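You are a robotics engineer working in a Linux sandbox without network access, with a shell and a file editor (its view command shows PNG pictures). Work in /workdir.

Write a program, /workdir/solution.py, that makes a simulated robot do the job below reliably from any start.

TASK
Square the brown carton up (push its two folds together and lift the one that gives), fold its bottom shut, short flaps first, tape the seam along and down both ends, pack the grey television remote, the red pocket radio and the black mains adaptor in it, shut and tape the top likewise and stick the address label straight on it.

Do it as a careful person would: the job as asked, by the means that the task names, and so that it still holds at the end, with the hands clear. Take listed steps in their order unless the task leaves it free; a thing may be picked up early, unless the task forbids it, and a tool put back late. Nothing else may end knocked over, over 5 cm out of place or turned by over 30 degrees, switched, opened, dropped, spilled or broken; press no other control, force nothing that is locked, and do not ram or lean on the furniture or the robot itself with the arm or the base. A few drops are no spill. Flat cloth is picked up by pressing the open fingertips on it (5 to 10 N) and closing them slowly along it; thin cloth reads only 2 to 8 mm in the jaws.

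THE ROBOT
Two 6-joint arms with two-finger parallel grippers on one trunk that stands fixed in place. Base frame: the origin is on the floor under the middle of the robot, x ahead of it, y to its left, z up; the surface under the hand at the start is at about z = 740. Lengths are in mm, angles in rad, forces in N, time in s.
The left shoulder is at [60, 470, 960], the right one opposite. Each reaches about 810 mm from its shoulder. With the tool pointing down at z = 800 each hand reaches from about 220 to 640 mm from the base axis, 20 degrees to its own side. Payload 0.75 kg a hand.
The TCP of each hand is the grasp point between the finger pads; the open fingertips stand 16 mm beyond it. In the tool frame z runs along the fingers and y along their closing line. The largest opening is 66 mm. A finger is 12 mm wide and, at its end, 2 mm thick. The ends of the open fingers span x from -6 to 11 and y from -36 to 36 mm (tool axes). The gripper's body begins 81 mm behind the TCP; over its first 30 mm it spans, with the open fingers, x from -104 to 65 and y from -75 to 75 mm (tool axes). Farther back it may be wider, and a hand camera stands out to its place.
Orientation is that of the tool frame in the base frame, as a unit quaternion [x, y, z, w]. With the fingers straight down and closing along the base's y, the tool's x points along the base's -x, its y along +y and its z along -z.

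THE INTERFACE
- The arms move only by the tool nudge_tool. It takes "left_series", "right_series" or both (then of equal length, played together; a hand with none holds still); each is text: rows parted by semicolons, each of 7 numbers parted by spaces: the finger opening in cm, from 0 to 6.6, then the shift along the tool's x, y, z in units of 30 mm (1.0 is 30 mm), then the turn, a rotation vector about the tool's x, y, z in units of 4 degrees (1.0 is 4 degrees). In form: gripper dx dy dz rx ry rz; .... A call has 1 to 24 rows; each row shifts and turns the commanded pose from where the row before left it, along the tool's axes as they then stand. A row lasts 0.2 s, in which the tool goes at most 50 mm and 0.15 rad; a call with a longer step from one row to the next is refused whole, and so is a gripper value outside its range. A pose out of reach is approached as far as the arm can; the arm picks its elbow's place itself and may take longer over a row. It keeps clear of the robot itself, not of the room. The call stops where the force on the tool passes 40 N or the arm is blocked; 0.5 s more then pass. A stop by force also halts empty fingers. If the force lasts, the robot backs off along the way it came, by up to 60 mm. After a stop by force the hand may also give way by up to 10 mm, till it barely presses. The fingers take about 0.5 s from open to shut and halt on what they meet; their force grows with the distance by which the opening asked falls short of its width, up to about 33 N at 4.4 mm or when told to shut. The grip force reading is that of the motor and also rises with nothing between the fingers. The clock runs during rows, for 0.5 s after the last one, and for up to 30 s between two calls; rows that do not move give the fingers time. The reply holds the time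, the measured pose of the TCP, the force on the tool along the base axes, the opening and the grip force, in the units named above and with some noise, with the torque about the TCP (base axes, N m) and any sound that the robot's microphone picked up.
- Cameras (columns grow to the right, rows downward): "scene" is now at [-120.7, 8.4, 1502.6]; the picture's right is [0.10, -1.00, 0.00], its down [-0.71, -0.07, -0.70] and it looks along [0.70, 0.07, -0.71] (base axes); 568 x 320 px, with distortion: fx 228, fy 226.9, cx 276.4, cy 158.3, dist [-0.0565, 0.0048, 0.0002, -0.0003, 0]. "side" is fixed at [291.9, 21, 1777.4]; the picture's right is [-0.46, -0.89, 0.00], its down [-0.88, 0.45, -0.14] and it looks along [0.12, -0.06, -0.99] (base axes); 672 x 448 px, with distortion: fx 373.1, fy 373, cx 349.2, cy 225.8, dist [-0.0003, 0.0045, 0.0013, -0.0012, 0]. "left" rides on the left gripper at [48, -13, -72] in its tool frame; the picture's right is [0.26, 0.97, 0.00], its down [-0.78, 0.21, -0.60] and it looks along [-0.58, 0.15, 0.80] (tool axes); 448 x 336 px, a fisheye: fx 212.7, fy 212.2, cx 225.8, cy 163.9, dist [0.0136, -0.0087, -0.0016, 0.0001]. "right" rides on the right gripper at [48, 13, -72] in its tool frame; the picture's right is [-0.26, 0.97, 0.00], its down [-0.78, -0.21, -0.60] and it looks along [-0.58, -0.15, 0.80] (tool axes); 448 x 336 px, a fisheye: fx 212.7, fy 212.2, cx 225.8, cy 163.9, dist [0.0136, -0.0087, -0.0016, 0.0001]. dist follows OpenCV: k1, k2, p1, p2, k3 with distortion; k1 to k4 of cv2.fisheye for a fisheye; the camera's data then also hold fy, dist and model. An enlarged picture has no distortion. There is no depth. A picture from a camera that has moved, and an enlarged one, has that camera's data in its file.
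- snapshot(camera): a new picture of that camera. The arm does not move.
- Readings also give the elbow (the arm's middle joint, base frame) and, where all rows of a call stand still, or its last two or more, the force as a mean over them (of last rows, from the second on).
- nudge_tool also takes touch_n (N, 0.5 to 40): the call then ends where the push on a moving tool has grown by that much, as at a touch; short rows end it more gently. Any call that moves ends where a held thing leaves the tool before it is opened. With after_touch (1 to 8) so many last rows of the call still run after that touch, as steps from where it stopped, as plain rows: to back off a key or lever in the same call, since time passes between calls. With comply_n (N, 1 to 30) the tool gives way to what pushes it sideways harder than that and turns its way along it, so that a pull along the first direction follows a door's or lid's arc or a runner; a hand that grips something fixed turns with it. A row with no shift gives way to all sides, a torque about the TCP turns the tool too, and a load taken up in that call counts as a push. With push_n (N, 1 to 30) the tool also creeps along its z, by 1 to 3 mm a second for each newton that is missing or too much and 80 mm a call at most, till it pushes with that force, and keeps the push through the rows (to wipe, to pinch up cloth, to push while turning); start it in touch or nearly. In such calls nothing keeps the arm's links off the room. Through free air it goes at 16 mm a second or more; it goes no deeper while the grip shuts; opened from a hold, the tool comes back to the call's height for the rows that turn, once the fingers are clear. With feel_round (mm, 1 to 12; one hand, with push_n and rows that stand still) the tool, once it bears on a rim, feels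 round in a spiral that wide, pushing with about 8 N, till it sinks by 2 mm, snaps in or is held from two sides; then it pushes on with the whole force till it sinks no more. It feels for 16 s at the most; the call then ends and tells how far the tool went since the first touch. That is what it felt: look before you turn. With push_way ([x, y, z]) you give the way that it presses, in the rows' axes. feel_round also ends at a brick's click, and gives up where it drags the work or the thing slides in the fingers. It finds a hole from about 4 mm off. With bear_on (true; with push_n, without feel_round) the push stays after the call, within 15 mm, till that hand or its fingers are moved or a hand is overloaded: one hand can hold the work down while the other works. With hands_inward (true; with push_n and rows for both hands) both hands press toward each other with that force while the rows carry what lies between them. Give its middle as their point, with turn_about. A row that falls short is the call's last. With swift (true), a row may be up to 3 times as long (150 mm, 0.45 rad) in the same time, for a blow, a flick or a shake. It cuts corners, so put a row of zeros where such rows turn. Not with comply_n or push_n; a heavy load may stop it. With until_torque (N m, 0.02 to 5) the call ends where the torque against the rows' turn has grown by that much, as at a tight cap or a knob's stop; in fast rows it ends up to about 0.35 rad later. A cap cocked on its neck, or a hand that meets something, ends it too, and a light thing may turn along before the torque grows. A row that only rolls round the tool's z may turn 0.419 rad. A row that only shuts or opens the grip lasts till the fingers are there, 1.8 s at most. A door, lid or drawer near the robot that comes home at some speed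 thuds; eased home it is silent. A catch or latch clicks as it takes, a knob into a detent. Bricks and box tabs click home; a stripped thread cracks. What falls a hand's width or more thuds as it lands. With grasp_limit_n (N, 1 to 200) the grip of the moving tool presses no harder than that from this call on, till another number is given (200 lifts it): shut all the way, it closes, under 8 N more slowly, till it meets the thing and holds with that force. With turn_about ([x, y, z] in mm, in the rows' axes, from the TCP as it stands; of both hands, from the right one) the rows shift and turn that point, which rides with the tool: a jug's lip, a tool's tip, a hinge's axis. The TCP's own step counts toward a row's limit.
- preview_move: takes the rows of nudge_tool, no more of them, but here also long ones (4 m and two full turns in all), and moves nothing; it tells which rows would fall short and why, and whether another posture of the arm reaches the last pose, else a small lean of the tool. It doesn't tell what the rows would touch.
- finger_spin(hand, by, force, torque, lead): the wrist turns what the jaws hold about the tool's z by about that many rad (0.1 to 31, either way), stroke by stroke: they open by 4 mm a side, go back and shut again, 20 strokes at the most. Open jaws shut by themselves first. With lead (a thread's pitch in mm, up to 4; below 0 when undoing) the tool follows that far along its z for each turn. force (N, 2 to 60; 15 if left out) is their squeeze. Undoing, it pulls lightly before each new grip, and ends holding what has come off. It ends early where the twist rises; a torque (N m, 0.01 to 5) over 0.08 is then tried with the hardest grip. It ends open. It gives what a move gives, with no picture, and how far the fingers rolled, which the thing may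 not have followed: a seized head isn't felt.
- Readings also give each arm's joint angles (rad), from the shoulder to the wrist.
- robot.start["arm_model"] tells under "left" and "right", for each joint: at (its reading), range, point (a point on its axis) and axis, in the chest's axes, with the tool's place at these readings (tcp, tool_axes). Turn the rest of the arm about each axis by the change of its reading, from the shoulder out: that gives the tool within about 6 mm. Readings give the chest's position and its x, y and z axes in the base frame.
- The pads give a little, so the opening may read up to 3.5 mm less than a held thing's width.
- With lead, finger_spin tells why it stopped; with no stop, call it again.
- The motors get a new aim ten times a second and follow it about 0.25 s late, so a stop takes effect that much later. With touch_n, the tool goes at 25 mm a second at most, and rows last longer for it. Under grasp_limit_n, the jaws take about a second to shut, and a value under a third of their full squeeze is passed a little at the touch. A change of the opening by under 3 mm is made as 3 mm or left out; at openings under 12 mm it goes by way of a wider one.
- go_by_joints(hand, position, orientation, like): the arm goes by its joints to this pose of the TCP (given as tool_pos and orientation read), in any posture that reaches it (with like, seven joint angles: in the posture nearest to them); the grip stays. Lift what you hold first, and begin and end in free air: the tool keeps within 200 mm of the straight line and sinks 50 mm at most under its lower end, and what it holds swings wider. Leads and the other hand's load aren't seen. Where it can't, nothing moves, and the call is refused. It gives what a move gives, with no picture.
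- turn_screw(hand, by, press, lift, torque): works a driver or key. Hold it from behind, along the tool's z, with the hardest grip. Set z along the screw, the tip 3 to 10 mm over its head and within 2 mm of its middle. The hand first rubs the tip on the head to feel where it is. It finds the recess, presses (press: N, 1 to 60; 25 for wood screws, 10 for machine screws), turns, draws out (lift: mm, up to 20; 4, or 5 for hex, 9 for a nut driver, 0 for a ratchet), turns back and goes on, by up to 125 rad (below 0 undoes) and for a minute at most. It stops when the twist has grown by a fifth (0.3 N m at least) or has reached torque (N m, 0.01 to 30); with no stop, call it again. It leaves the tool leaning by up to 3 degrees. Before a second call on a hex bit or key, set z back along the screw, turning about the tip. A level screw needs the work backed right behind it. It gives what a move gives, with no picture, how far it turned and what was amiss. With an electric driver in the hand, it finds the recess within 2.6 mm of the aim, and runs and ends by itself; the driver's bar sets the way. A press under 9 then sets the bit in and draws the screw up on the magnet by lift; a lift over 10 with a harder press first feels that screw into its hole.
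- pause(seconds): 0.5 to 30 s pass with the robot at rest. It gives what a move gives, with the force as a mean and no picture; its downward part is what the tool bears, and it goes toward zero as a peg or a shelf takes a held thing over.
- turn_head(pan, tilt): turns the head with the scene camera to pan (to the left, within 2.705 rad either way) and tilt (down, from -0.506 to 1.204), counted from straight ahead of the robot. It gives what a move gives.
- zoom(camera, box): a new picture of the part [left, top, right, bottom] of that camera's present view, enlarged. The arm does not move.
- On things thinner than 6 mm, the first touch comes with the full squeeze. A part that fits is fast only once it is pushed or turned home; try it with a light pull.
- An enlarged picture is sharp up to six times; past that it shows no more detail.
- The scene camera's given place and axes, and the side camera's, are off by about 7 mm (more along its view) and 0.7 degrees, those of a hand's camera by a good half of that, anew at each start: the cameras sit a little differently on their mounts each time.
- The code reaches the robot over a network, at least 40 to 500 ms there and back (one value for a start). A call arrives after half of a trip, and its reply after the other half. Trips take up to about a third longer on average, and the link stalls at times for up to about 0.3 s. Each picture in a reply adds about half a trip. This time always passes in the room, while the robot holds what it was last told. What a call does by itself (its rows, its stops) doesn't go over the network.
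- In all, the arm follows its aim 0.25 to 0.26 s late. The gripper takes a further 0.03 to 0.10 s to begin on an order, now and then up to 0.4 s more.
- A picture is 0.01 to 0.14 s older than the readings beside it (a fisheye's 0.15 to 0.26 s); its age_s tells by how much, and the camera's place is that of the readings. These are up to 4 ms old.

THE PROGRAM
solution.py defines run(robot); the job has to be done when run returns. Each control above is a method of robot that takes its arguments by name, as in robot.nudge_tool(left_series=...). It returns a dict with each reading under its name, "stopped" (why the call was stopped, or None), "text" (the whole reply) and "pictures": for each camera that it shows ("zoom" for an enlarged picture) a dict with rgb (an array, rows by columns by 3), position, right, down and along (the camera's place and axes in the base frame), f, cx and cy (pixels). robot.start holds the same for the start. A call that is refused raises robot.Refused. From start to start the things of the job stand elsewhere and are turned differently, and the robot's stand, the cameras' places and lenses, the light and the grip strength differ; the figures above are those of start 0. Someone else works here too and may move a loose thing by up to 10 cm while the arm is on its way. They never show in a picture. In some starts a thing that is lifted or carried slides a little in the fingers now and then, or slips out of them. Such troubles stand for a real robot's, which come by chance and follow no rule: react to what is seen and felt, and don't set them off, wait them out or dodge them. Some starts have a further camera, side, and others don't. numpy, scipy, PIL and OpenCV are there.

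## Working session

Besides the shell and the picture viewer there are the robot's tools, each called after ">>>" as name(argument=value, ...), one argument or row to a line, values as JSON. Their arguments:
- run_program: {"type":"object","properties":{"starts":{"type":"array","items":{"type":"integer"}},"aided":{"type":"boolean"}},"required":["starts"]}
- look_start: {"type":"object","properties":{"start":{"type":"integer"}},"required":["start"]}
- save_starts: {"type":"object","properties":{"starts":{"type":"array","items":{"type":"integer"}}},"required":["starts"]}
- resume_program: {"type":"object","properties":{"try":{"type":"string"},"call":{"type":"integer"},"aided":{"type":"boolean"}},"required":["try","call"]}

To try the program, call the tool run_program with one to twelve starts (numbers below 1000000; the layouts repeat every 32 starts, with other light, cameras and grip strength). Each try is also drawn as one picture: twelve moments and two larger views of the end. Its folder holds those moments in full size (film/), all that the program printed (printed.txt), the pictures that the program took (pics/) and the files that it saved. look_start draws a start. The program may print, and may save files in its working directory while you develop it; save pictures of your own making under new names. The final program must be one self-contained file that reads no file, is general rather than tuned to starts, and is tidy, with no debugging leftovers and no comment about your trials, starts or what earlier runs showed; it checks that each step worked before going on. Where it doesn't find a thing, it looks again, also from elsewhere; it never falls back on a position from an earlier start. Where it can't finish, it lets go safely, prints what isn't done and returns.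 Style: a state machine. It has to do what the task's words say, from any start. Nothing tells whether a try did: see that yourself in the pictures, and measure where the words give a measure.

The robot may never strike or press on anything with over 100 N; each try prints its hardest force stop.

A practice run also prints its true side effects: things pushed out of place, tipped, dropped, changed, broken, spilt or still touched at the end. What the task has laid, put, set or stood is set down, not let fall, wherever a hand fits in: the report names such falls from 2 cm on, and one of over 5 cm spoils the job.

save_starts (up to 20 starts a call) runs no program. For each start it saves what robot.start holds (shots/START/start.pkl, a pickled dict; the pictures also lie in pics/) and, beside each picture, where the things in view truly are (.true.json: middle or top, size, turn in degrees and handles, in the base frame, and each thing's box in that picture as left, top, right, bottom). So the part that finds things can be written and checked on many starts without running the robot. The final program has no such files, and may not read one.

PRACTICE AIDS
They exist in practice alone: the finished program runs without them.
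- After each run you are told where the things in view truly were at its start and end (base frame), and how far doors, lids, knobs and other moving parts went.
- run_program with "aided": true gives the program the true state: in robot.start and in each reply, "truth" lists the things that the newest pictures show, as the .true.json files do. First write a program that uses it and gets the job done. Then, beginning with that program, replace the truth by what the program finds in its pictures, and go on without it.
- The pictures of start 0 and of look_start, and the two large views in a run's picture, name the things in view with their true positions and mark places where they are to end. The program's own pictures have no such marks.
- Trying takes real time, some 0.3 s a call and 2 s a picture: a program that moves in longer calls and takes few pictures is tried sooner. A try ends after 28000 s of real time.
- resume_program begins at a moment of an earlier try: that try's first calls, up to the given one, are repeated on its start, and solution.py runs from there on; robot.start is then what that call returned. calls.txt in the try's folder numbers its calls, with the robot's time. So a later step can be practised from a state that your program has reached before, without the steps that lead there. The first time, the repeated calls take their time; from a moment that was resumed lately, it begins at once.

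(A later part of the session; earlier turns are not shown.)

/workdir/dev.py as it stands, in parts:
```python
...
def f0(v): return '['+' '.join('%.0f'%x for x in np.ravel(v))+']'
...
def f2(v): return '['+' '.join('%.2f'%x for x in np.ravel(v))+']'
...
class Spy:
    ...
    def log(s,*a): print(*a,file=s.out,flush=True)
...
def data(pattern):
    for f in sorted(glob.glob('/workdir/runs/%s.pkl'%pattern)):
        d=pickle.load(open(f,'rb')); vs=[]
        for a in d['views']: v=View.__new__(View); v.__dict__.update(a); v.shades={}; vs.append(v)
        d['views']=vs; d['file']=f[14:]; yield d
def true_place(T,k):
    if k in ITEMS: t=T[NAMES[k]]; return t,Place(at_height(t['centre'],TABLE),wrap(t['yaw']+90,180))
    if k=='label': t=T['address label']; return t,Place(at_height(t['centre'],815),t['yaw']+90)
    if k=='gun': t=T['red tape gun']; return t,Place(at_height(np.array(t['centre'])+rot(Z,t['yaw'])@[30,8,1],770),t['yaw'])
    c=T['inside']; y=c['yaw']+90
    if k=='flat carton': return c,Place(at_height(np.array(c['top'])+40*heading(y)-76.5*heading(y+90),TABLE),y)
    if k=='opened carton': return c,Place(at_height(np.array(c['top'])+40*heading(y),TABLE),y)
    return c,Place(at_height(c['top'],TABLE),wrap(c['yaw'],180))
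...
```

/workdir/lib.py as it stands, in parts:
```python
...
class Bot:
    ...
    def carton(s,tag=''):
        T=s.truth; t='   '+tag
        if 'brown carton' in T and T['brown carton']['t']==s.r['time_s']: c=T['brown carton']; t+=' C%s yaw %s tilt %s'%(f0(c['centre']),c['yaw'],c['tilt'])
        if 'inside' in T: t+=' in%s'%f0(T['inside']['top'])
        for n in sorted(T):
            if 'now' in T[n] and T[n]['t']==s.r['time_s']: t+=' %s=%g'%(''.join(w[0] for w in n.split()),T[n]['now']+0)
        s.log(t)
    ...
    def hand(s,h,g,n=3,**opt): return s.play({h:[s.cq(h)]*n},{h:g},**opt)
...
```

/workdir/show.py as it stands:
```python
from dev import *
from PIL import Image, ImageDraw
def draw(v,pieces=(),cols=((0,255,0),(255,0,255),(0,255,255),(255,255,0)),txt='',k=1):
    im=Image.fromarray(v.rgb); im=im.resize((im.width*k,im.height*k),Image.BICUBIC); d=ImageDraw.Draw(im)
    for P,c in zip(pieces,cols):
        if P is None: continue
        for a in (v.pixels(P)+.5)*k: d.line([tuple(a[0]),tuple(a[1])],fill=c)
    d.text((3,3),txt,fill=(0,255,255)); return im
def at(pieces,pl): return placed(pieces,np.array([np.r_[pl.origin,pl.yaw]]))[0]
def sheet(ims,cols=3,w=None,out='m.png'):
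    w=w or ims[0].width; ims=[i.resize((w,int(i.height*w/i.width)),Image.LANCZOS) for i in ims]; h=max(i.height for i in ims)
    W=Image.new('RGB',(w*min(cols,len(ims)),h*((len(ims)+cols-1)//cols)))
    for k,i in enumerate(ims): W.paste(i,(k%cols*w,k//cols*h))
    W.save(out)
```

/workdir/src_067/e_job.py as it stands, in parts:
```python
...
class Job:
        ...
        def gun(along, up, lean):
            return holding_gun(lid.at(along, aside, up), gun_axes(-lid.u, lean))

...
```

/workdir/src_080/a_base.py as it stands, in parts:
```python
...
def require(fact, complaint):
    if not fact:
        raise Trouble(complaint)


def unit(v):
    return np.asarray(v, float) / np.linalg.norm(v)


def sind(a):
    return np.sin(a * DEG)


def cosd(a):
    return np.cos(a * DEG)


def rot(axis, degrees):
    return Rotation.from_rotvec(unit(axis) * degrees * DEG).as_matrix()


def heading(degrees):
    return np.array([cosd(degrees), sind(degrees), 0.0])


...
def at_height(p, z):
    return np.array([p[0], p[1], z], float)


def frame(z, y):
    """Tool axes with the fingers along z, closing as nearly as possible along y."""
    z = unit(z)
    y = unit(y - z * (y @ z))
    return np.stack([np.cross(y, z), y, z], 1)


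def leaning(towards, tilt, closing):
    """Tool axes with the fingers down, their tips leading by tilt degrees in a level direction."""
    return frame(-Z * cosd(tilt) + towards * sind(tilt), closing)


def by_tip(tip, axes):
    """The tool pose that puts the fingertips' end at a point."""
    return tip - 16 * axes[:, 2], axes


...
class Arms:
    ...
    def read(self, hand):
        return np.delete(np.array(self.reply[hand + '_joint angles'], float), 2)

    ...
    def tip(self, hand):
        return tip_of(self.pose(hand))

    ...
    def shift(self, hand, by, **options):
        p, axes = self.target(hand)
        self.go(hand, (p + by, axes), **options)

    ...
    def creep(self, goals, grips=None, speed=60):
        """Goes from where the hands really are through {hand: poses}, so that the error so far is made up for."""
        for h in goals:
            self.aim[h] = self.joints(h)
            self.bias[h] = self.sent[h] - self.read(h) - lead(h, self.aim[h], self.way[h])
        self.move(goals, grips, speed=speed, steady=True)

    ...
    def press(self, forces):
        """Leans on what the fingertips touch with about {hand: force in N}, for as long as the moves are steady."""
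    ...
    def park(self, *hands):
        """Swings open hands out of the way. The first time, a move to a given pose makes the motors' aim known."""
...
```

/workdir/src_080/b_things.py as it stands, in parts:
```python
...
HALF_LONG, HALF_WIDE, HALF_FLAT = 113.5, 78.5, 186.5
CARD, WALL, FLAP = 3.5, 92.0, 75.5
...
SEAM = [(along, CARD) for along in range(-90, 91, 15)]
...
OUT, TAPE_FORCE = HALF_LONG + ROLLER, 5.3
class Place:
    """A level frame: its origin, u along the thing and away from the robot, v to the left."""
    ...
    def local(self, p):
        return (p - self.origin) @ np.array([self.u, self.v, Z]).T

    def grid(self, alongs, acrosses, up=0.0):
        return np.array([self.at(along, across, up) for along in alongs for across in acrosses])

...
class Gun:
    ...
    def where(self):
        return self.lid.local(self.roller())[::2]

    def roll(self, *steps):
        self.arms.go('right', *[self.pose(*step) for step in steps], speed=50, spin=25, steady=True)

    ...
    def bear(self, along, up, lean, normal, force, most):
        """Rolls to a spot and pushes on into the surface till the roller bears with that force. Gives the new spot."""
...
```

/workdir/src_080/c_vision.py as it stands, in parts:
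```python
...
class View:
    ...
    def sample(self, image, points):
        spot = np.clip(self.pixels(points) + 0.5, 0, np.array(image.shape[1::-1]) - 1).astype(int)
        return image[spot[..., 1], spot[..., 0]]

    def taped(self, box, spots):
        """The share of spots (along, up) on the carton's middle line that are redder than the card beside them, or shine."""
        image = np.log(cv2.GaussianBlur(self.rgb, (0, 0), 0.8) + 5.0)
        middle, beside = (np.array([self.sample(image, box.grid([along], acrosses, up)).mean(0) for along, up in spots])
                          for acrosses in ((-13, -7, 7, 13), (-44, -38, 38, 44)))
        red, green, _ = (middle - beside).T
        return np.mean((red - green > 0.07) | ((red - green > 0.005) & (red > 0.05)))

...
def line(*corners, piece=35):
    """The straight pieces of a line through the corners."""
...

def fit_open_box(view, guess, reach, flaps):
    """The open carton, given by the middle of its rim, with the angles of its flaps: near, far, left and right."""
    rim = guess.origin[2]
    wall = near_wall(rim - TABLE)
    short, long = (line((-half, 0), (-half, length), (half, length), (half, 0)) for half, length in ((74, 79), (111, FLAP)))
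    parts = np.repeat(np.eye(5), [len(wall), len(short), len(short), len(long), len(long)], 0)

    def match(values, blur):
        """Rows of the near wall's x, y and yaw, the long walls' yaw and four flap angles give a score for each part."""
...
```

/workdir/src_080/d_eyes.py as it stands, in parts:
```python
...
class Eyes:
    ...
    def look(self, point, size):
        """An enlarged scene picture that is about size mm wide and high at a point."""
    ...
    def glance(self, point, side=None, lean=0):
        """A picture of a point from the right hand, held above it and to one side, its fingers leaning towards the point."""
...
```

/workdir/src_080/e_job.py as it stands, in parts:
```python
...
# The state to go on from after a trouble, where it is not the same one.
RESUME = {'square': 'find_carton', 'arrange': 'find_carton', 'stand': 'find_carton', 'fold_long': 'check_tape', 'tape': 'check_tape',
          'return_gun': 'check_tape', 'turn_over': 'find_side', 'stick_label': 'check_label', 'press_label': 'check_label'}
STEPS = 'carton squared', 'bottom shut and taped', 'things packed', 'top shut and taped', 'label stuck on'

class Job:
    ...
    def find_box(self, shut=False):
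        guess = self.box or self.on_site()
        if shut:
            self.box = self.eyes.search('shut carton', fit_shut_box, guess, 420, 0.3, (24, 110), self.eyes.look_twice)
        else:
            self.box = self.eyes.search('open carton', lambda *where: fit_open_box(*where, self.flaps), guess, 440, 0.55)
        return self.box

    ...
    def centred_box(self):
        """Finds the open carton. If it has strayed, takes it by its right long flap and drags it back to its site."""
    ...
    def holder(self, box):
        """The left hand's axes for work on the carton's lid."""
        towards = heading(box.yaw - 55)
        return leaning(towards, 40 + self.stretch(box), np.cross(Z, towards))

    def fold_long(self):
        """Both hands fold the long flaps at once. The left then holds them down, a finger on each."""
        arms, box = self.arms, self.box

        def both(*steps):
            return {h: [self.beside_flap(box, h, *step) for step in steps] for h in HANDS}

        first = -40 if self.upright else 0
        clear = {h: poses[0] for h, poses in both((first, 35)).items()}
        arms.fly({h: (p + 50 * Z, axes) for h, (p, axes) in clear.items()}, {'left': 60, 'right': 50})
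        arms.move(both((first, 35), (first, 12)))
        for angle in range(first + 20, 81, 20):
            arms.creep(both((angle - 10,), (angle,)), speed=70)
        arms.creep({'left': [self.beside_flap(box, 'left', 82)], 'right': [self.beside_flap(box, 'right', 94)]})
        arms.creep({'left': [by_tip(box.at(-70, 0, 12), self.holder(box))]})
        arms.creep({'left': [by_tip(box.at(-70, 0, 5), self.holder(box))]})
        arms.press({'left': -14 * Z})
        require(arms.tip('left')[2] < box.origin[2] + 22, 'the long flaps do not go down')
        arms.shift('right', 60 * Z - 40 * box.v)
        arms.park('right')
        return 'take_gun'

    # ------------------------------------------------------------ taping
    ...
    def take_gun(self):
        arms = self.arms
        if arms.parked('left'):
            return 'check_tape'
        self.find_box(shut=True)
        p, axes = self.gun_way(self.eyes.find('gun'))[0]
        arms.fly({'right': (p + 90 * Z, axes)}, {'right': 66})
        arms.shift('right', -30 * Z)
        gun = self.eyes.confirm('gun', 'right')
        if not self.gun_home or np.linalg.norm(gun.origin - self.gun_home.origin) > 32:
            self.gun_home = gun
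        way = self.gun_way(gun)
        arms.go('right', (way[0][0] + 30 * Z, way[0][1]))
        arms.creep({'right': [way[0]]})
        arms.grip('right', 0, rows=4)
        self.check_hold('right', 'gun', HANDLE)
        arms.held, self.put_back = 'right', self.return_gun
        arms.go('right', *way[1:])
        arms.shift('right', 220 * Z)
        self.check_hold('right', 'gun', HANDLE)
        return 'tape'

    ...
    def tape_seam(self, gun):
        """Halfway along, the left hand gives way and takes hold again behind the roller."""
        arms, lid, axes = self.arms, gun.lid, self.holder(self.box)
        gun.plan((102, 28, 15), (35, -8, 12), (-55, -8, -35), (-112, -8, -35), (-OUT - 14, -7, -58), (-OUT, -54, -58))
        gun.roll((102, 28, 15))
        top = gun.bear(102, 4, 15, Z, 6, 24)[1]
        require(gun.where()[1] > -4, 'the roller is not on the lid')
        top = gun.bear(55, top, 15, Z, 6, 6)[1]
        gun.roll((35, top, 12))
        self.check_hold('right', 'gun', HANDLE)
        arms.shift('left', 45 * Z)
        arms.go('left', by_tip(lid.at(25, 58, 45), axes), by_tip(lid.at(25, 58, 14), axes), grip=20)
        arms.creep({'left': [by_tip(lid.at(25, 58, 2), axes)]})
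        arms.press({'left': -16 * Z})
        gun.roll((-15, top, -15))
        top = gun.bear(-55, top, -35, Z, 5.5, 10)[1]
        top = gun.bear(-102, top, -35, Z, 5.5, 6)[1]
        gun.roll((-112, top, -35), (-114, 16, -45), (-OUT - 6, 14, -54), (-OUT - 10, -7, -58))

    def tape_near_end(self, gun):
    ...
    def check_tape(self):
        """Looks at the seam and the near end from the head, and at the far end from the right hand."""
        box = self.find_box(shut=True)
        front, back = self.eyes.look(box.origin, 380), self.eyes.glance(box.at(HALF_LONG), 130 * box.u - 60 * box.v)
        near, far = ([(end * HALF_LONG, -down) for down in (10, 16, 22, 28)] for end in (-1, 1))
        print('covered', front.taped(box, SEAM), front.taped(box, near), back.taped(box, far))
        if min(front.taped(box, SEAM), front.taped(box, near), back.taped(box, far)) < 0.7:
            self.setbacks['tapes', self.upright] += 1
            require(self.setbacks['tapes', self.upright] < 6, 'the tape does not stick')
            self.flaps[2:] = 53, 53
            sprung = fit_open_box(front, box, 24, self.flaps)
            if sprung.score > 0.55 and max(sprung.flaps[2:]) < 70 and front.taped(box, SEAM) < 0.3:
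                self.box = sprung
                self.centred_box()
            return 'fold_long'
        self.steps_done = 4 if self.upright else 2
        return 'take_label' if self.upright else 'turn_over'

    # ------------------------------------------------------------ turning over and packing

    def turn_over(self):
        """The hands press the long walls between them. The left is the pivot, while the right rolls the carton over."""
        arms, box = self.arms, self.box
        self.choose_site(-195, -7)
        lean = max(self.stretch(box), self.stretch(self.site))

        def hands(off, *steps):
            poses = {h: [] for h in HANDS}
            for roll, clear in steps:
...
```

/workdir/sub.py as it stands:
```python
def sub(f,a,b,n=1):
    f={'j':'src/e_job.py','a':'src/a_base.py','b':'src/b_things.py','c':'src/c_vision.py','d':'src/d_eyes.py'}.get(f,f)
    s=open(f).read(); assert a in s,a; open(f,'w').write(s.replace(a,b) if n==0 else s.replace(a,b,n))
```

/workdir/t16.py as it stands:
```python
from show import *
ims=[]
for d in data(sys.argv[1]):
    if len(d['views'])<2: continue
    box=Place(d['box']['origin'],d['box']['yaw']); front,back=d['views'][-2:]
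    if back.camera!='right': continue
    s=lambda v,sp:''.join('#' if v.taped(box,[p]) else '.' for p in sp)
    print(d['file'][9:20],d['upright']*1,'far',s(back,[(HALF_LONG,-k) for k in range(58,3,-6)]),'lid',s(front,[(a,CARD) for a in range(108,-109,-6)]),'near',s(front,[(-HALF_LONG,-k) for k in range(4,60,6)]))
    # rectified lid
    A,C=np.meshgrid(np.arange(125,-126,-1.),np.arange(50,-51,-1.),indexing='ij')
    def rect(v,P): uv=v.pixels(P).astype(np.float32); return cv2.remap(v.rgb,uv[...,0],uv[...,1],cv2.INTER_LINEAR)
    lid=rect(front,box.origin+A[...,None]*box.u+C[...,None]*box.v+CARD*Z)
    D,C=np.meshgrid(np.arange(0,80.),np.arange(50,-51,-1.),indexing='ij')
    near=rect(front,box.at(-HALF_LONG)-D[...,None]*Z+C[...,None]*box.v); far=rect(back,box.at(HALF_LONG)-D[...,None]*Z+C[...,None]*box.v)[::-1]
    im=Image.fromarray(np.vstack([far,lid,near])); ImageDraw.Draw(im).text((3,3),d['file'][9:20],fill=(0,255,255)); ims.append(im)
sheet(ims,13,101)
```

```bash
cd /workdir && cat > t18.py <<'E'
from show import *
on=[];off=[]
for d in data('0[78]*/data/*_after-check_tape'):
    if len(d['views'])<2 or d['views'][-1].camera!='right': continue
    box=Place(d['box']['origin'],d['box']['yaw']); v=d['views'][-2]
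    image = np.log(cv2.GaussianBlur(v.rgb, (0, 0), 0.8) + 5.0); sp=[(a,CARD) for a in range(102,-103,-12)]
    m,b=(np.array([v.sample(image, box.grid([al], ac, up)).mean(0) for al, up in sp]) for ac in ((-13, -7, 7, 13), (-44, -38, 38, 44)))
    D=m-b; r,g,bl=D.T; old=(r-g>0.07)|((r-g>0.005)&(r>0.05))
    if not old.all(): print(d['file'][:20],''.join('#' if o else '.' for o in old),' '.join(f0(100*x) for x in D[~old][:5]))
E
python3 t18.py
```

```text
076_start59/data/233 .................. [-4 -5 -6] [-3 -3 -4] [-8 -8 -8] [-10 -10 -10] [-11 -10 -10]
077_start38/data/218 .................. [4 5 8] [7 7 9] [2 3 3] [-9 -10 -10] [-10 -10 -11]
078_start65/data/519 ############...... [2 0 -2] [1 1 2] [0 1 1] [1 1 1] [2 2 3]
078_start65/data/610 #################. [1 -0 -0]
078_start66/data/226 ...###########.... [-3 -5 -10] [1 2 2] [1 1 0] [0 -0 1] [-1 -1 0]
078_start66/data/594 ###............... [2 -0 -5] [0 0 1] [2 2 2] [1 2 2] [3 3 5]
078_start66/data/673 ###########......# [2 2 3] [1 1 1] [1 2 2] [1 1 1] [1 1 2]
078_start67/data/270 ###############... [4 -1 -8] [4 3 1] [5 6 8]
078_start67/data/542 #################. [1 1 0]
078_start67/data/634 #################. [2 2 1]
078_start67/data/727 #################. [2 2 2]
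078_start69/data/232 ##############...# [8 9 15] [7 9 16] [8 9 15]
078_start69/data/554 .................. [-0 0 1] [-4 -6 -8] [-2 -1 0] [-6 -7 -9] [-6 -8 -9]
078_start69/data/602 .................. [-0 -1 -1] [2 5 7] [-3 -3 -3] [-2 -3 -3] [-4 -5 -5]
078_start70/data/566 ............####.. [26 32 38] [14 15 15] [27 33 37] [22 24 27] [38 41 46]
078_start70/data/590 ...........####... [0 -2 -4] [10 11 12] [7 7 6] [3 3 1] [16 15 16]
078_start70/data/612 ..#......###....#. [11 11 11] [11 12 11] [19 20 21] [8 8 6] [14 14 15]
078_start73/data/222 ###########....... [-0 -0 0] [-1 -1 -0] [-1 -1 -0] [-0 -0 -0] [-1 -1 -1]
078_start73/data/309 #################. [-1 -1 -1]
078_start73/data/400 #################. [-1 -1 -1]
078_start73/data/491 #################. [-1 -1 -1]
078_start73/data/502 #################. [-1 -1 -1]
078_start74/data/251 ##############..#. [7 7 13] [7 7 13] [3 1 2]
078_start74/data/342 #############...## [8 8 12] [8 8 14] [7 7 14]
078_start74/data/609 .........####..... [-14 -15 -12] [-13 -13 -11] [-19 -20 -18] [-22 -22 -18] [-31 -31 -29]
078_start74/data/681 ........####...... [-56 -59 -57] [-51 -54 -51] [-62 -65 -62] [-69 -71 -70] [-79 -81 -80]
078_start78/data/509 #################. [2 1 1]
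078_start78/data/591 #################. [1 0 1]
080_start101/data/23 ##############..## [8 9 15] [7 8 14]
080_start102/data/22 ###############.## [7 7 5]
080_start117/data/53 .#####......#..### [-8 -6 -0] [-41 -36 -22] [-10 -10 -8] [-9 -8 -6] [-3 -2 -2]
080_start117/data/59 #####..........### [2 -3 -14] [2 2 3] [1 1 2] [2 3 3] [2 2 2]
080_start117/data/66 #####..........### [3 3 2] [1 2 3] [1 2 1] [2 2 2] [2 2 3]
080_start96/data/530 .################# [-0 -0 -1]
080_start98/data/532 ..........#....... [23 24 25] [0 -0 -0] [-0 -0 -0] [-1 -1 -1] [-1 -1 -1]
080_start98/data/638 .................. [-69 -62 -46] [-16 -18 -20] [-4 -3 -3] [-6 -7 -9] [1 2 3]
080_start99/data/500 ##................ [0 1 1] [1 0 1] [1 1 1] [1 2 2] [2 3 3]
```

```bash
cd /workdir && python3 - <<'E'
from sub import sub
sub('c','''        """The share of spots (along, up) on the carton's middle line that are redder than the card beside them, or shine."""
        image = np.log(cv2.GaussianBlur(self.rgb, (0, 0), 0.8) + 5.0)
        middle, beside = (np.array([self.sample(image, box.grid([along], acrosses, up)).mean(0) for along, up in spots])
                          for acrosses in ((-13, -7, 7, 13), (-44, -38, 38, 44)))
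        red, green, _ = (middle - beside).T
        return np.mean((red - green > 0.07) | ((red - green > 0.005) & (red > 0.05)))
''','''        """The share of spots (along, up) on the carton's middle line that are redder than the card either side, or shine."""
        image = np.log(cv2.GaussianBlur(self.rgb, (0, 0), 0.8) + 5.0)
        middle, *sides = (np.array([self.sample(image, box.grid([along], acrosses, up)).mean(0) for along, up in spots])
                          for acrosses in ((-12, -6, 6, 12), (-36, -40, -44), (36, 40, 44)))
        red, green, _ = (middle - sides).T
        return np.mean(((red - green > 0.06) | (red > 0.045)).all(1))
''')
E
sed -i 's/^    # rectified lid/    if len(sys.argv)<3: continue/; s/^sheet(ims,13,101)/if ims: sheet(ims,13,101)/' t16.py; python3 t16.py '080*/data/*_after-check_tape'; python3 t16.py '078*/data/*_after-check_tape'
```

```text
101/data/23 0 far .######### lid ##################################### near ##########
101/data/54 1 far ########## lid ##################################### near ##########
102/data/22 0 far ########## lid ########################..##..####### near ##########
102/data/55 1 far ########## lid .#################################### near ##########
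105/data/22 0 far .######### lid ##################################### near ##########
105/data/51 1 far ########## lid ##################################### near ##########
106/data/24 0 far .######### lid .#################################### near ##........
106/data/33 0 far ########## lid ##################################### near ##########
106/data/68 1 far ########## lid ##################################### near ##########
110/data/22 0 far .######### lid ##################################### near ##########
111/data/22 0 far ..######## lid ##################################### near ##########
111/data/53 1 far .........# lid ##################################### near ##########
112/data/28 0 far .######### lid .#################################### near ##########
112/data/58 1 far ########## lid ##################################### near ##########
117/data/23 0 far ########## lid ##################################### near ##########
117/data/53 1 far ########## lid ..##########........#######...####### near ........#.
117/data/59 1 far #...###### lid ###########....................###### near .........#
117/data/66 1 far ......#### lid ###########...................####### near ..........
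119/data/22 0 far ..######## lid ##################################### near ##########
119/data/48 1 far ########## lid ##################################### near ##########
96/data/234 0 far ########## lid ##################################### near ##########
96/data/530 1 far ###.....## lid ...################################## near #####..###
98/data/224 0 far ########## lid ##################################### near ##########
98/data/532 1 far ########.. lid ...................#................. near ..........
98/data/638 1 far .......... lid .............#.....................#. near ..#.......
99/data/228 0 far .######### lid ##################################### near ##########
99/data/500 1 far ########## lid ####................................. near ......####
99/data/594 1 far ..######## lid ##################################### near ##########
64/data/215 0 far ########## lid ##################################### near ##########
64/data/525 1 far ########## lid ##################################### near #.....####
64/data/603 1 far ########## lid ##################################### near ......##..
64/data/684 1 far ########## lid ##################################### near #.....##..
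65/data/218 0 far ..######## lid ##################################### near ##########
65/data/519 1 far ########## lid #########################............ near ##########
65/data/610 1 far ########## lid ###################################.. near ##########
66/data/226 0 far .......... lid #.....######################......... near #..#######
66/data/319 0 far ########## lid ##################################### near ##########
66/data/594 1 far ########## lid .######.............................. near .......###
66/data/673 1 far ########## lid ######################.............## near #.....####
66/data/766 1 far ########## lid ##################################### near ##########
67/data/270 0 far .######### lid ###############################.....# near ##########
67/data/542 1 far ########## lid ###################################.. near ......####
67/data/634 1 far ########## lid ###################################.. near ......####
67/data/727 1 far ########## lid ###################################.. near ......####
67/data/819 1 far ########## lid ##################################### near ##########
69/data/232 0 far ########## lid ##################################### near ##########
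69/data/554 1 far ###..####. lid ...#................................# near ..#####...
69/data/602 1 far #######... lid .................................#... near ##........
70/data/270 0 far .######### lid ##################################### near ##########
70/data/566 1 far .......... lid ........############.....############ near ##########
70/data/590 1 far .....##### lid ..####.................#######....... near .########.
70/data/612 1 far #####....# lid #..................######........#### near ......####
71/data/315 0 far ########## lid ##################################### near ##########
71/data/597 1 far ########## lid .#################################### near ##########
73/data/222 0 far .######### lid ######################............... near ...#######
73/data/309 0 far .######### lid ###################################.. near ...#######
73/data/400 0 far .######### lid ###################################.. near ...#######
73/data/491 0 far ..######## lid ###################################.. near ...#######
73/data/502 0 far .######### lid ##################################... near ..########
74/data/251 0 far ########## lid .##################################.. near ....######
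74/data/342 0 far .######### lid .#######################..########### near ##########
74/data/609 1 far ..######## lid ..................########........### near #.....####
74/data/681 1 far ....#####. lid .................########........#### near .....#####
78/data/219 0 far ########## lid ##################################### near ##########
78/data/509 1 far ########## lid ###################################.. near ......####
78/data/591 1 far ########## lid ###################################.. near ......####
80/data/217 0 far .######### lid ##################################### near ##########
80/data/499 1 far ########## lid ##################################### near ##########
85/data/221 0 far ..######## lid ##################################### near ##########
```

```bash
cd /workdir && python3 - <<'E'
from show import *
ims=[]
for pat in ('080_start111/data/53*_after-check_tape','080_start111/data/22*_after-check_tape','080_start105/data/51*_after-check_tape','080_start99/data/594*_after-check_tape'):
  for d in data(pat):
    box=Place(d['box']['origin'],d['box']['yaw']); v=d['views'][-1]
    P=np.array([[box.at(HALF_LONG,a,-4),box.at(HALF_LONG,a,-50)] for a in (-40,0,40)])
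    ims.append(draw(v,[P],k=2))
sheet(ims,2,640)
E
```

```text
(no output)
```

View /workdir/m.png

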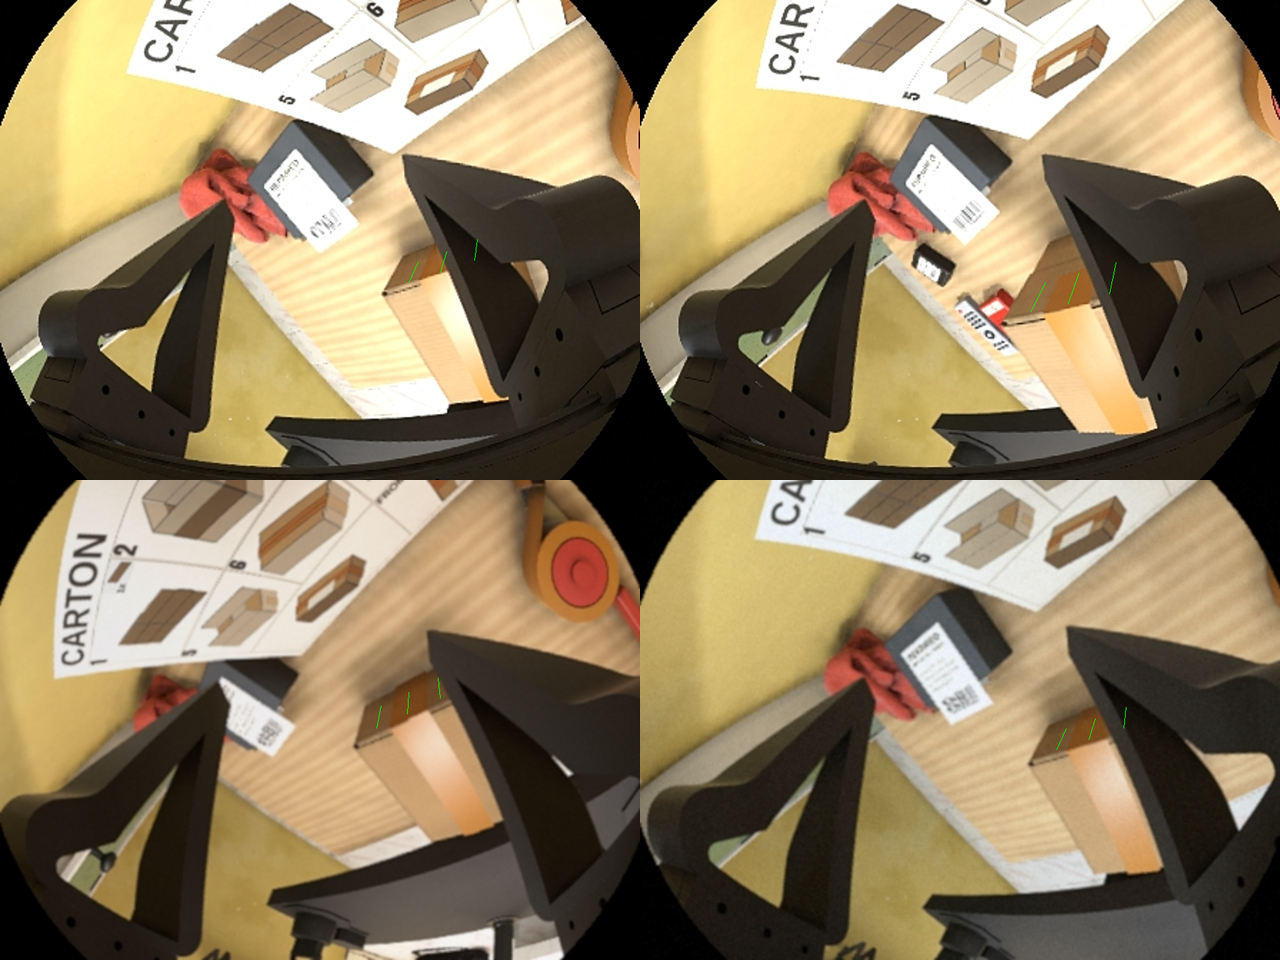

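```bash
cd /workdir && python3 - <<'E'
from sub import sub
sub('d','''        axes = leaning(-unit(side), lean, np.cross(side, Z))
        poses = [(at_height(point + side - back * outward, 1030), rot(np.cross(outward, Z), tilt) @ axes)
                 for back in range(0, 200, 20) for tilt in (0, 15, 30)]
''','''        spots_ = [at_height(point + side - back * outward, 1030) for back in range(0, 200, 20)]
        fingers = [rot(np.cross(outward, Z), tilt) @ rot(np.cross(Z, side), lean) @ -Z for tilt in (0, 12, 24)]
        poses = [(p, frame(z, np.cross(point - p, z))) for p in spots_ for z in fingers]
''')
sub('d','spots_ = [at_height','stands = [at_height')
sub('d','for p in spots_ for z','for p in stands for z')
sub('c','''        red, green, _ = (middle - sides).T
        return np.mean(((red - green > 0.06) | (red > 0.045)).all(1))
''','''        gain = middle - sides
        return np.mean(((gain[..., 0] - gain[..., 1] > 0.06) | (gain.max(2) > 0.05)).all(0))
''')
E
cat dry.py; python3 - <<'E'
from dev import *
for side,lean in (215*heading(-75),28),:
    print(leaning(-unit(side), lean, np.cross(side, Z))[:,2], rot(np.cross(Z, side), lean) @ -Z)
E
python3 t16.py '080*/data/*_after-check_tape' | grep -v 'lid ##################################### near ##########'; grep -n SEAM src/*.py
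```

```text
"""Kinematic dry run of the job with ideal arms, for each layout."""
from dev import *
import json
Arms.play=sys.modules['dev']._play
class R:
    class Refused(Exception): pass
    def __init__(s,n):
        s.start=pickle.load(open('shots/%d/start.pkl'%n,'rb')); s.t=0
class DryArms(Arms):
    def play(s,paths,grips=None,**k):
        for h,p in paths.items(): s.aim[h]=p[-1]; s.sent[h]=p[-1]
        s.opening.update(grips or {}); s.robot.t+=.2*max(map(len,paths.values()))+.9; return True
    def read(s,h): return s.aim[h] if h in s.aim else PARK[h]
    def call(s,*a,**k): return {}
    def width(s,h): return s.w
class DryEyes:
    def __init__(s,arms): s.arms=arms; s.seen={}
    def calibrate(s): pass
    def find(s,name):
        if name not in s.seen:
            s.T.setdefault('red tape gun',{'centre':np.array(s.T['address label']['centre'])+[-174,-410,-46],'yaw':10}); s.seen[name]=true_place(s.T,name)[1]
        return s.seen[name]
    def confirm(s,name,hand): return s.seen[name]
    def shifted(s,*a): return False
    def look(s,*a): return s
    def snapshot(s,*a): return s
    def taped(s,*a): return 1
    glance=RealEyes.glance
    def search(s,name,fit,guess,*a):
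        if name=='opened carton': return Place(guess.origin,guess.yaw,lean=0)
        if name=='shut carton': s.look_twice(guess.origin,400)
        p=s.job.on_site(); p.flaps=s.job.flaps; return p
    look_twice=RealEyes.look_twice
Job.sight_roller=lambda *a:1
_pl=Gun.plan
def pl(s,*a): _pl(s,*a); s.righting<6 and out.append('right%d'%s.righting)
Gun.plan=pl
Shape.locate=lambda s,v,p,*a:Place(p.origin,p.yaw,score=1); NS['print']=lambda *a:None
_sl=Job.slide
def sl(s,flat,goal): _sl(s,flat,goal); out.append('slide%s y%.0f>%.0f'%(f0((goal.origin-flat.origin)[:2]),flat.yaw,goal.yaw))
Job.slide=sl
NS['require']=lambda *a:None; Gun.bearing=lambda s,l,n: 6 if n[2] else 1.9+abs(s.twist)/6
_gi2=Gun.__init__
def gi2(s,*a): _gi2(s,*a); s.droop=float(os.environ.get('DROOP',0))
Gun.__init__=gi2
_po=Job.shift_item
def po(s,hand,name,item,grip,relay=None): _po(s,hand,name,item,grip,relay); out.append('relay %s%s'%(name[:3],f0(grip) if hand=='left' else 'R'))
Job.shift_item=po; Job.check_hold=lambda *a:None
NS['Arms']=DryArms; NS['Eyes']=DryEyes
L=pickle.load(open('layouts.pkl','rb'))
for n in map(int,sys.argv[1:]):
    r=R(n); j=Job(r); j.eyes.job=j; j.eyes.T={}
    j.eyes.T=L[n]
    out=[]
    for st,up in [('survey',0),('arrange',0),('arrange',0),('square',0),('stand',0),('fold_short',0),('fold_long',0),('take_gun',0),('tape',0),('return_gun',0),('check_tape',0),('turn_over',0),('spread',1),*[('pack',1)]*8,('fold_short',1),('fold_long',1),('take_gun',1),('tape',1),('return_gun',1),('check_tape',1),('take_label',1),('stick_label',1),('press_label',1)]:
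        j.upright=bool(up)
        if st=='spread': j.flaps=[0,0,0,0]
        if st=='square': out.append('tilt%d'%j.tilt)
        try: getattr(j,st)()
        except Trouble as e:
            out.append('%s%d:%d %s'%(st,up,[f.lineno for f in traceback.extract_tb(sys.exc_info()[2]) if 'job' in f.filename][-1],e)); j.arms.aim=dict(PARK)
    o=[o for o in (out if os.environ.get('ALL') else dict.fromkeys(out)) if os.environ.get('ALL') or not o.startswith('relay')]
    if o: print(n,int(r.t),f0(j.site.origin[:2]),' | '.join(o).replace('does not reach','!').replace('the ','').replace('relay ','').replace(' hand',''))
[-0.12150818  0.45347471 -0.88294759] [-0.12150818  0.45347471 -0.88294759]
102/data/22 0 far ########## lid ########################..#...###.### near ##########
102/data/55 1 far ########## lid .#################################### near ##########
106/data/24 0 far .######### lid .#################################### near ##........
106/data/68 1 far ########## lid ##########################.##..###### near ##########
112/data/28 0 far .######### lid .#################################### near ##########
117/data/53 1 far ########## lid ..##########........#######...####### near ..#.....##
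117/data/59 1 far #...###### lid ###########....................###### near ...#.....#
117/data/66 1 far #####.#### lid ###########...................####### near .##.....#.
96/data/530 1 far ###.....## lid ...################################## near #####..###
98/data/532 1 far ########.. lid ...................#...............#. near ..........
98/data/638 1 far .......... lid .............#...#...#......#...#..#. near .##.....##
99/data/500 1 far ########## lid ####................................. near ......####
src/b_things.py:8:SEAM = [(along, CARD) for along in range(-90, 91, 15)]
src/e_job.py:480:        print('covered', front.taped(box, SEAM), front.taped(box, near), back.taped(box, far))
src/e_job.py:481:        if min(front.taped(box, SEAM), front.taped(box, near), back.taped(box, far)) < 0.7:
src/e_job.py:486:            if sprung.score > 0.55 and max(sprung.flaps[2:]) < 70 and front.taped(box, SEAM) < 0.3:
src/e_job.py:539:        if view.taped(taped, SEAM) > 0.6 and taped.score > upright.score:
```

```bash
cd /workdir && python3 - <<'E'
from sub import sub
sub('c','(gain[..., 0] - gain[..., 1] > 0.06)','(gain[..., 0] - gain.min(2) > 0.07)')
sub('b','range(-90, 91, 15)]','range(-99, 100, 11)]')
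sub('c','''def fit_open_box(view, guess, reach, flaps):''','''def flap_raised(view, box):
    """Whether the right long flap of a carton that should be shut stands up."""
    def edges(angle):
        corners = (-111, 0), (-111, FLAP), (111, FLAP), (111, 0)
        return line(*[box.at(along, out * sind(angle) - 77, out * cosd(angle) + 2) for along, out in corners])

    return max(view.edges(edges(angle) + shift * box.u, 1.5).mean() for angle in range(40, 64, 2) for shift in (-4, 0, 4)) > 0.48


def fit_open_box(view, guess, reach, flaps):''')
sub('j',"""'fold_long': 'check_tape', 'tape': 'check_tape',
          'return_gun': 'check_tape', 'turn_over'""","""'fold_long': 'check_tape',
          'check_lid': 'check_tape', 'tape': 'check_tape', 'return_gun': 'check_tape',
          'turn_over'""")
sub('j','''        arms.creep({'left': [by_tip(box.at(-70, 0, 12), self.holder(box))]})
        arms.creep({'left': [by_tip(box.at(-70, 0, 5), self.holder(box))]})
        arms.press({'left': -14 * Z})
        require(arms.tip('left')[2] < box.origin[2] + 22, 'the long flaps do not go down')
        arms.shift('right', 60 * Z - 40 * box.v)
        arms.park('right')
        return 'take_gun'
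''','''        for up in 12, 5:
            arms.creep({'left': [by_tip(box.at(-52, -2, up), self.holder(box))]})
        arms.press({'left': -14 * Z})
        require(abs(arms.tip('left')[2] - box.origin[2] - 4) < 18, 'the long flaps are not held down')
        arms.shift('right', 60 * Z - 40 * box.v)
        arms.park('right')
        return 'check_lid'

    def check_lid(self):
        """Sees how far the folding has pushed the carton. The left hand hides much, so small turns count only in part."""
        before = self.box
        box = self.find_box(shut=True)
        (along, across, _), turn = before.local(box.origin), box.yaw - before.yaw
        if abs(across) < 20 and abs(turn) < 7:
            self.box = Place(before.at(along, np.clip(across, -3, 6)), before.yaw + np.clip(turn, -1.2, 1.2))
        require(not flap_raised(self.eyes.look(box.origin, 420), self.box), 'a long flap has sprung up')
        return 'take_gun'
''')
sub('j','''            return 'check_tape'
        self.find_box(shut=True)
        p, axes = self.gun_way''','''            return 'check_tape'
        p, axes = self.gun_way''')
sub('j','''        gun.roll((102, 28, 15))
        top = gun.bear(102, 4, 15, Z, 6, 24)[1]
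        require(gun.where()[1] > -4, 'the roller is not on the lid')
''','''        for along in 99, 89, 79:
            gun.roll((along, 28, 15))
            top = gun.bear(along, 4, 15, Z, 6, 24)[1]
            if gun.where()[0] < along + 7:
                break
            gun.roll((gun.where()[0] + 3, 28, 15))
        require(abs(gun.where()[1] - 10) < 14, 'the roller is not on the lid')
''')
sub('j','''        gun.roll((-112, top, -35), (-114, 16, -45), (-OUT - 6, 14, -54), (-OUT - 10, -7, -58))
''','''        felt = Place(lid.at(up=np.clip(gun.where()[1] - 9, -9, 6)), lid.yaw)
        gun.roll((-112, top, -35))
        gun.lid = felt
        gun.roll((-114, 18, -45), (-OUT - 6, 16, -54), (-OUT - 10, -7, -58))
''')
sub('j','''        box = self.find_box(shut=True)
        front, back = self.eyes.look(box.origin, 380), self.eyes.glance(box.at(HALF_LONG), 130 * box.u - 60 * box.v)
        near, far = ([(end * HALF_LONG, -down) for down in (10, 16, 22, 28)] for end in (-1, 1))
        print('covered', front.taped(box, SEAM), front.taped(box, near), back.taped(box, far))
        if min(front.taped(box, SEAM), front.taped(box, near), back.taped(box, far)) < 0.7:
            self.setbacks['tapes', self.upright] += 1
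            require(self.setbacks['tapes', self.upright] < 6, 'the tape does not stick')
            self.flaps[2:] = 53, 53
            sprung = fit_open_box(front, box, 24, self.flaps)
            if sprung.score > 0.55 and max(sprung.flaps[2:]) < 70 and front.taped(box, SEAM) < 0.3:
                self.box = sprung
                self.centred_box()
            return 'fold_long'
        self.steps_done = 4 if self.upright else 2
        return 'take_label' if self.upright else 'turn_over'
''','''        self.flaps[2:] = 53, 53
        sprung = fit_open_box(self.eyes.look(self.box.origin, 560), self.box, 110, self.flaps)
        print('sprung', sprung.origin.round(), round(sprung.yaw), round(sprung.score, 2), sprung.flaps)
        if sprung.score > 0.58 and max(abs(sprung.flaps[2:] - 53)) < 20:
            self.box = sprung
            self.centred_box()
        else:
            box = self.find_box(shut=True)
            front, back = self.eyes.look(box.origin, 380), self.eyes.glance(box.at(HALF_LONG), 130 * box.u - 60 * box.v)
            near, far = ([(end * HALF_LONG, -down) for down in range(12, 41, 7)] for end in (-1, 1))
            covered = min(front.taped(box, SEAM), front.taped(box, near), back.taped(box, far))
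            print('covered', front.taped(box, SEAM), front.taped(box, near), back.taped(box, far))
            if covered > max(0.95 - 0.1 * self.setbacks['tapes', self.upright], 0.7):
                self.steps_done = 4 if self.upright else 2
                return 'take_label' if self.upright else 'turn_over'
        self.setbacks['tapes', self.upright] += 1
        require(self.setbacks['tapes', self.upright] < 7, 'the tape does not stick')
        return 'fold_long'
''')
sub('j','"""Looks at the seam and the near end from the head, and at the far end from the right hand."""','''"""Looks at the seam and the near end from the head, and at the far end from the right hand.

        Glare can hide a spot of tape, so a seam that has been gone over again may show a small gap.
        """''')
E
python3 t16.py '080*/data/*_after-check_tape' | grep -v 'lid ##################################### near ##########'
cat > t19.py <<'E'
from show import *
for d in data(sys.argv[1]):
    if d['state']!='check_tape': continue
    c,T=true_place(d['truth'],'box'); T=Place(T.origin+d['gauge'],T.yaw); v=[v for v in d['views'] if v.camera=='scene']; v=v[min(1,len(v)-1)]
    g=Place(d['box']['origin'],d['box']['yaw']); p=fit_open_box(v,g,110,[86,86,53,53]); Tr=d['truth']
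    fl=[Tr[n]['now'] for n in Tr if 'flap' in n and 'brown' not in n and n.startswith(('back','front')) and (('top' in n)==d['upright'])]
    print(d['file'][:20],d['upright']*1,'guess',f0(T.local(g.origin)[:2]),'err',f0(T.local(p.origin)[:2]),'%.0f'%(p.yaw-T.yaw),'%.2f'%p.score,f0(p.flaps),f0(fl))
E
timeout 550 python3 t19.py '0[78][08]*/data/*_shut-carton'
```

```text
102/data/22 0 far ########## lid ###########################...###.### near ##########
106/data/24 0 far ########## lid ##################################### near ##........
106/data/68 1 far ########## lid ##############################.###### near ##########
112/data/28 0 far .######### lid .#################################### near ##########
117/data/53 1 far ########## lid ..##########........#######...####### near ..#.....##
117/data/59 1 far ##..###### lid ############.............#.....###### near ...#.....#
117/data/66 1 far #####.#### lid ###########...................####### near .##.....#.
96/data/530 1 far ###.....## lid ...################################## near #####..###
98/data/532 1 far ########## lid ................#####..............#. near ..........
98/data/638 1 far .......... lid .............#...#...#......#...#..#. near .##.....##
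99/data/500 1 far ########## lid ####................................. near ......####
078_start64/data/208 0 guess [2 -8] err [2 -1] 1 0.54 [97 44 40 53] [90 90]
078_start64/data/518 1 guess [-1 -6] err [12 -0] 0 0.39 [64 4 41 51] [90 90]
078_start64/data/596 1 guess [1 -8] err [12 -2] -0 0.42 [70 41 -1 52] [90 90]
078_start64/data/677 1 guess [-1 -8] err [14 -1] 1 0.41 [73 5 -2 53] [90 90]
078_start65/data/211 0 guess [-1 -1] err [1 3] 1 0.61 [76 48 0 51] [90 90]
078_start65/data/512 1 guess [5 -3] err [-1 -0] -1 0.49 [89 75 44 50] [90 90]
078_start65/data/603 1 guess [5 -3] err [0 1] 0 0.48 [70 80 45 49] [90 90]
078_start66/data/219 0 guess [12 18] err [1 5] 2 0.55 [-22 40 -1 50] [90 90]
078_start66/data/312 0 guess [15 -2] err [8 1] 1 0.59 [84 45 -1 53] [90 90]
078_start66/data/587 1 guess [1 -17] err [9 -1] 1 0.53 [74 63 95 98] [90 90]
078_start66/data/666 1 guess [5 -7] err [4 0] 2 0.48 [68 40 2 51] [90 90]
078_start66/data/759 1 guess [-4 -5] err [3 1] -1 0.48 [70 83 0 53] [90 90]
078_start67/data/263 0 guess [-2 2] err [-2 5] 1 0.63 [80 46 3 50] [90 90]
078_start67/data/535 1 guess [-3 -2] err [0 2] -0 0.49 [-32 85 49 45] [90 90]
078_start67/data/627 1 guess [1 -2] err [1 2] -1 0.47 [70 78 47 47] [90 90]
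078_start67/data/720 1 guess [-0 -23] err [-3 2] -1 0.50 [-30 85 47 47] [90 90]
078_start67/data/812 1 guess [-0 -2] err [-0 2] -1 0.48 [75 85 47 47] [90 90]
078_start69/data/225 0 guess [7 -0] err [4 6] 2 0.50 [80 46 42 51] [90 90]
078_start69/data/549 1 guess [68 3] err [47 1] 1 0.38 [103 67 50 55] [53 53]
078_start69/data/597 1 guess [15 89] err [-95 40] -1 0.35 [-29 110 32 47] [53 53]
078_start70/data/263 0 guess [15 -2] err [8 1] 1 0.61 [97 44 -3 55] [90 90]
078_start70/data/559 1 guess [67 5] err [3 -1] 1 0.59 [91 86 11 45] [44 9]
078_start70/data/583 1 guess [44 13] err [3 -2] 0 0.52 [81 85 41 55] [53 41]
078_start70/data/605 1 guess [31 3] err [4 -8] 1 0.53 [92 88 30 58] [53 41]
078_start71/data/308 0 guess [2 -1] err [2 1] 0 0.51 [91 42 -3 56] [90 90]
078_start71/data/590 1 guess [-2 -2] err [2 -0] -0 0.44 [98 42 41 53] [90 90]
078_start73/data/215 0 guess [-2 -4] err [4 -0] 1 0.61 [76 47 1 51] [90 90]
078_start73/data/302 0 guess [-4 13] err [7 -3] 0 0.59 [69 48 -0 55] [90 90]
078_start73/data/393 0 guess [-6 8] err [3 -1] 0 0.57 [84 46 -0 54] [90 90]
078_start73/data/482 0 guess [-1 8] err [4 0] 1 0.53 [80 82 0 53] [90 90]
078_start73/data/493 0 guess [1 -2] err [3 0] 1 0.54 [75 82 -0 53] [90 90]
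078_start74/data/244 0 guess [12 -4] err [10 3] 0 0.49 [82 66 0 53] [90 90]
078_start74/data/335 0 guess [8 9] err [11 2] 0 0.51 [76 47 1 54] [90 90]
078_start74/data/602 1 guess [13 6] err [3 1] -0 0.57 [92 -4 50 41] [53 40]
078_start74/data/674 1 guess [12 1] err [-0 -0] -0 0.61 [90 2 50 55] [53 53]
078_start78/data/212 0 guess [-0 1] err [-0 2] -1 0.46 [74 42 41 53] [90 90]
078_start78/data/502 1 guess [3 1] err [4 5] -0 0.43 [85 42 49 45] [90 90]
078_start78/data/584 1 guess [3 2] err [5 -4] -0 0.43 [-29 44 40 55] [90 90]
078_start80/data/210 0 guess [6 -5] err [4 4] 3 0.56 [82 45 42 49] [90 90]
078_start80/data/492 1 guess [-2 -6] err [-3 -1] 1 0.47 [73 85 39 53] [90 90]
078_start85/data/214 0 guess [1 1] err [1 4] 0 0.53 [82 48 40 53] [90 90]
080_start101/data/23 0 guess [6 -4] err [-0 2] 1 0.52 [-27 43 41 53] [90 90]
080_start101/data/53 1 guess [-7 -9] err [5 2] 0 0.40 [67 90 39 53] [90 90]
080_start102/data/21 0 guess [7 -9] err [2 -0] 1 0.48 [82 79 42 52] [90 90]
080_start102/data/54 1 guess [5 -6] err [-0 5] -0 0.44 [72 73 40 51] [90 90]
080_start105/data/21 0 guess [-2 -4] err [-1 -1] 1 0.59 [106 46 -3 55] [90 90]
080_start105/data/50 1 guess [5 -5] err [3 -3] -0 0.48 [85 43 41 52] [90 90]
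080_start106/data/23 0 guess [11 -4] err [6 0] 2 0.43 [89 44 39 53] [90 90]
080_start106/data/33 0 guess [11 -5] err [8 -0] 0 0.48 [86 47 39 54] [90 90]
080_start106/data/67 1 guess [-0 -8] err [-4 3] -0 0.42 [86 88 35 56] [90 90]
080_start110/data/21 0 guess [1 1] err [-2 4] 0 0.47 [84 85 40 53] [90 90]
080_start111/data/22 0 guess [3 -2] err [2 3] 1 0.57 [79 45 45 49] [90 90]
080_start111/data/53 1 guess [3 -4] err [-4 3] 0 0.50 [83 80 40 53] [90 90]
080_start112/data/27 0 guess [9 -4] err [5 -1] -1 0.56 [80 44 41 53] [90 90]
080_start112/data/57 1 guess [1 -12] err [-2 2] 0 0.50 [86 84 -3 55] [90 90]
080_start117/data/22 0 guess [-3 -1] err [1 -1] -0 0.53 [76 48 37 57] [90 90]
080_start117/data/52 1 guess [-83 -40] err [4 3] 2 0.60 [93 90 58 37] [41 54]
080_start117/data/59 1 guess [-76 -0] err [6 0] 0 0.52 [75 65 50 91] [90 90]
080_start117/data/65 1 guess [-58 -1] err [6 4] 3 0.47 [76 109 55 41] [90 90]
080_start119/data/21 0 guess [-4 1] err [-3 2] 1 0.49 [106 47 33 58] [90 90]
080_start119/data/47 1 guess [5 2] err [4 2] 0 0.46 [83 85 42 51] [90 90]
080_start96/data/227 0 guess [13 -11] err [1 -2] 1 0.58 [81 43 -3 54] [90 90]
080_start96/data/523 1 guess [4 -19] err [-4 -4] 1 0.43 [74 8 33 59] [90 90]
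080_start98/data/217 0 guess [9 -3] err [7 -1] 0 0.56 [91 45 39 55] [90 90]
080_start98/data/527 1 guess [-30 79] err [1 45] 2 0.39 [70 98 -3 45] [53 50]
080_start98/data/633 1 guess [120 138] err [179 205] -36 0.23 [75 89 77 59] [53 49]
080_start98/data/707 1 guess [278 251] err [270 288] -48 0.30 [105 110 33 75] [53 50]
080_start98/data/729 1 guess [378 299] err [371 383] -48 0.32 [110 89 76 -21] [53 50]
080_start98/data/757 1 guess [330 375] err [370 382] -48 0.33 [108 92 68 -20] [53 50]
080_start99/data/221 0 guess [-1 -1] err [-1 1] -0 0.53 [98 47 42 52] [91 91]
080_start99/data/493 1 guess [11 -3] err [-4 1] 0 0.60 [84 76 88 90] [90 90]
080_start99/data/587 1 guess [-1 -4] err [-5 1] -0 0.48 [80 83 42 51] [90 90]
```

```bash
cd /workdir && python3 - <<'E'
from sub import sub
s=open('src/e_job.py').read()
a=s.index("        self.flaps[2:] = 53, 53\n        sprung = fit_open_box(self.eyes.look(self.box.origin, 560)"); b=s.index("    # ------------------------------------------------------------ turning over")
s=s[:a]+'''        self.flaps[2:] = 53, 53
        sprung = fit_open_box(self.eyes.look(self.box.origin, 560), self.box, 110, self.flaps)
        if sprung.score > 0.5:
            self.box = sprung
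        box = self.find_box(shut=True)
        front, back = self.eyes.look(box.origin, 380), self.eyes.glance(box.at(HALF_LONG), 130 * box.u - 60 * box.v)
        near, far = ([(end * HALF_LONG, -down) for down in range(12, 41, 7)] for end in (-1, 1))
        seam, *ends = front.taped(box, SEAM), front.taped(box, near), back.taped(box, far)
        print('covered', round(seam, 2), *ends)
        if min(seam, *ends) > max(0.94 - 0.1 * self.setbacks['tapes', self.upright], 0.7):
            self.steps_done = 4 if self.upright else 2
            return 'take_label' if self.upright else 'turn_over'
        self.setbacks['tapes', self.upright] += 1
        require(self.setbacks['tapes', self.upright] < 7, 'the tape does not stick')
        if seam < 0.6 and sprung.score > 0.55 and max(sprung.flaps[2:]) < 70:
            self.box = sprung
            self.centred_box()
        return 'fold_long'

'''+s[b:]
open('src/e_job.py','w').write(s)
sub('j',"guess, 420, 0.3, (24, 110)","guess, 420, 0.37, (24, 110)")
sub('b','range(-99, 100, 11)]','range(-100, 101, 10)]')
E
python3 - <<'E'
from show import *
for d in data('080*/data/*_after-check_tape'):
    box=Place(d['box']['origin'],d['box']['yaw']); front,back=d['views'][-2:]
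    near, far = ([(end * HALF_LONG, -down) for down in range(12, 41, 7)] for end in (-1, 1))
    r=front.taped(box, SEAM), front.taped(box, near), back.taped(box, far)
    if min(r)<1: print(d['file'][:22],f2(r))
E
```

```text
080_start101/data/238_ [0.95 1.00 1.00]
080_start102/data/223_ [0.90 1.00 1.00]
080_start106/data/241_ [1.00 0.20 1.00]
080_start106/data/681_ [0.95 1.00 1.00]
080_start111/data/538_ [1.00 1.00 0.20]
080_start117/data/533_ [0.62 0.20 1.00]
080_start117/data/597_ [0.43 0.20 0.80]
080_start117/data/661_ [0.48 0.20 1.00]
080_start96/data/530_a [0.95 0.60 0.20]
080_start98/data/532_a [0.19 0.00 1.00]
080_start98/data/638_a [0.24 0.40 0.00]Traceback (most recent call last):
  File "<stdin>", line 3, in <module>
ValueError: not enough values to unpack (expected 2, got 1)
```

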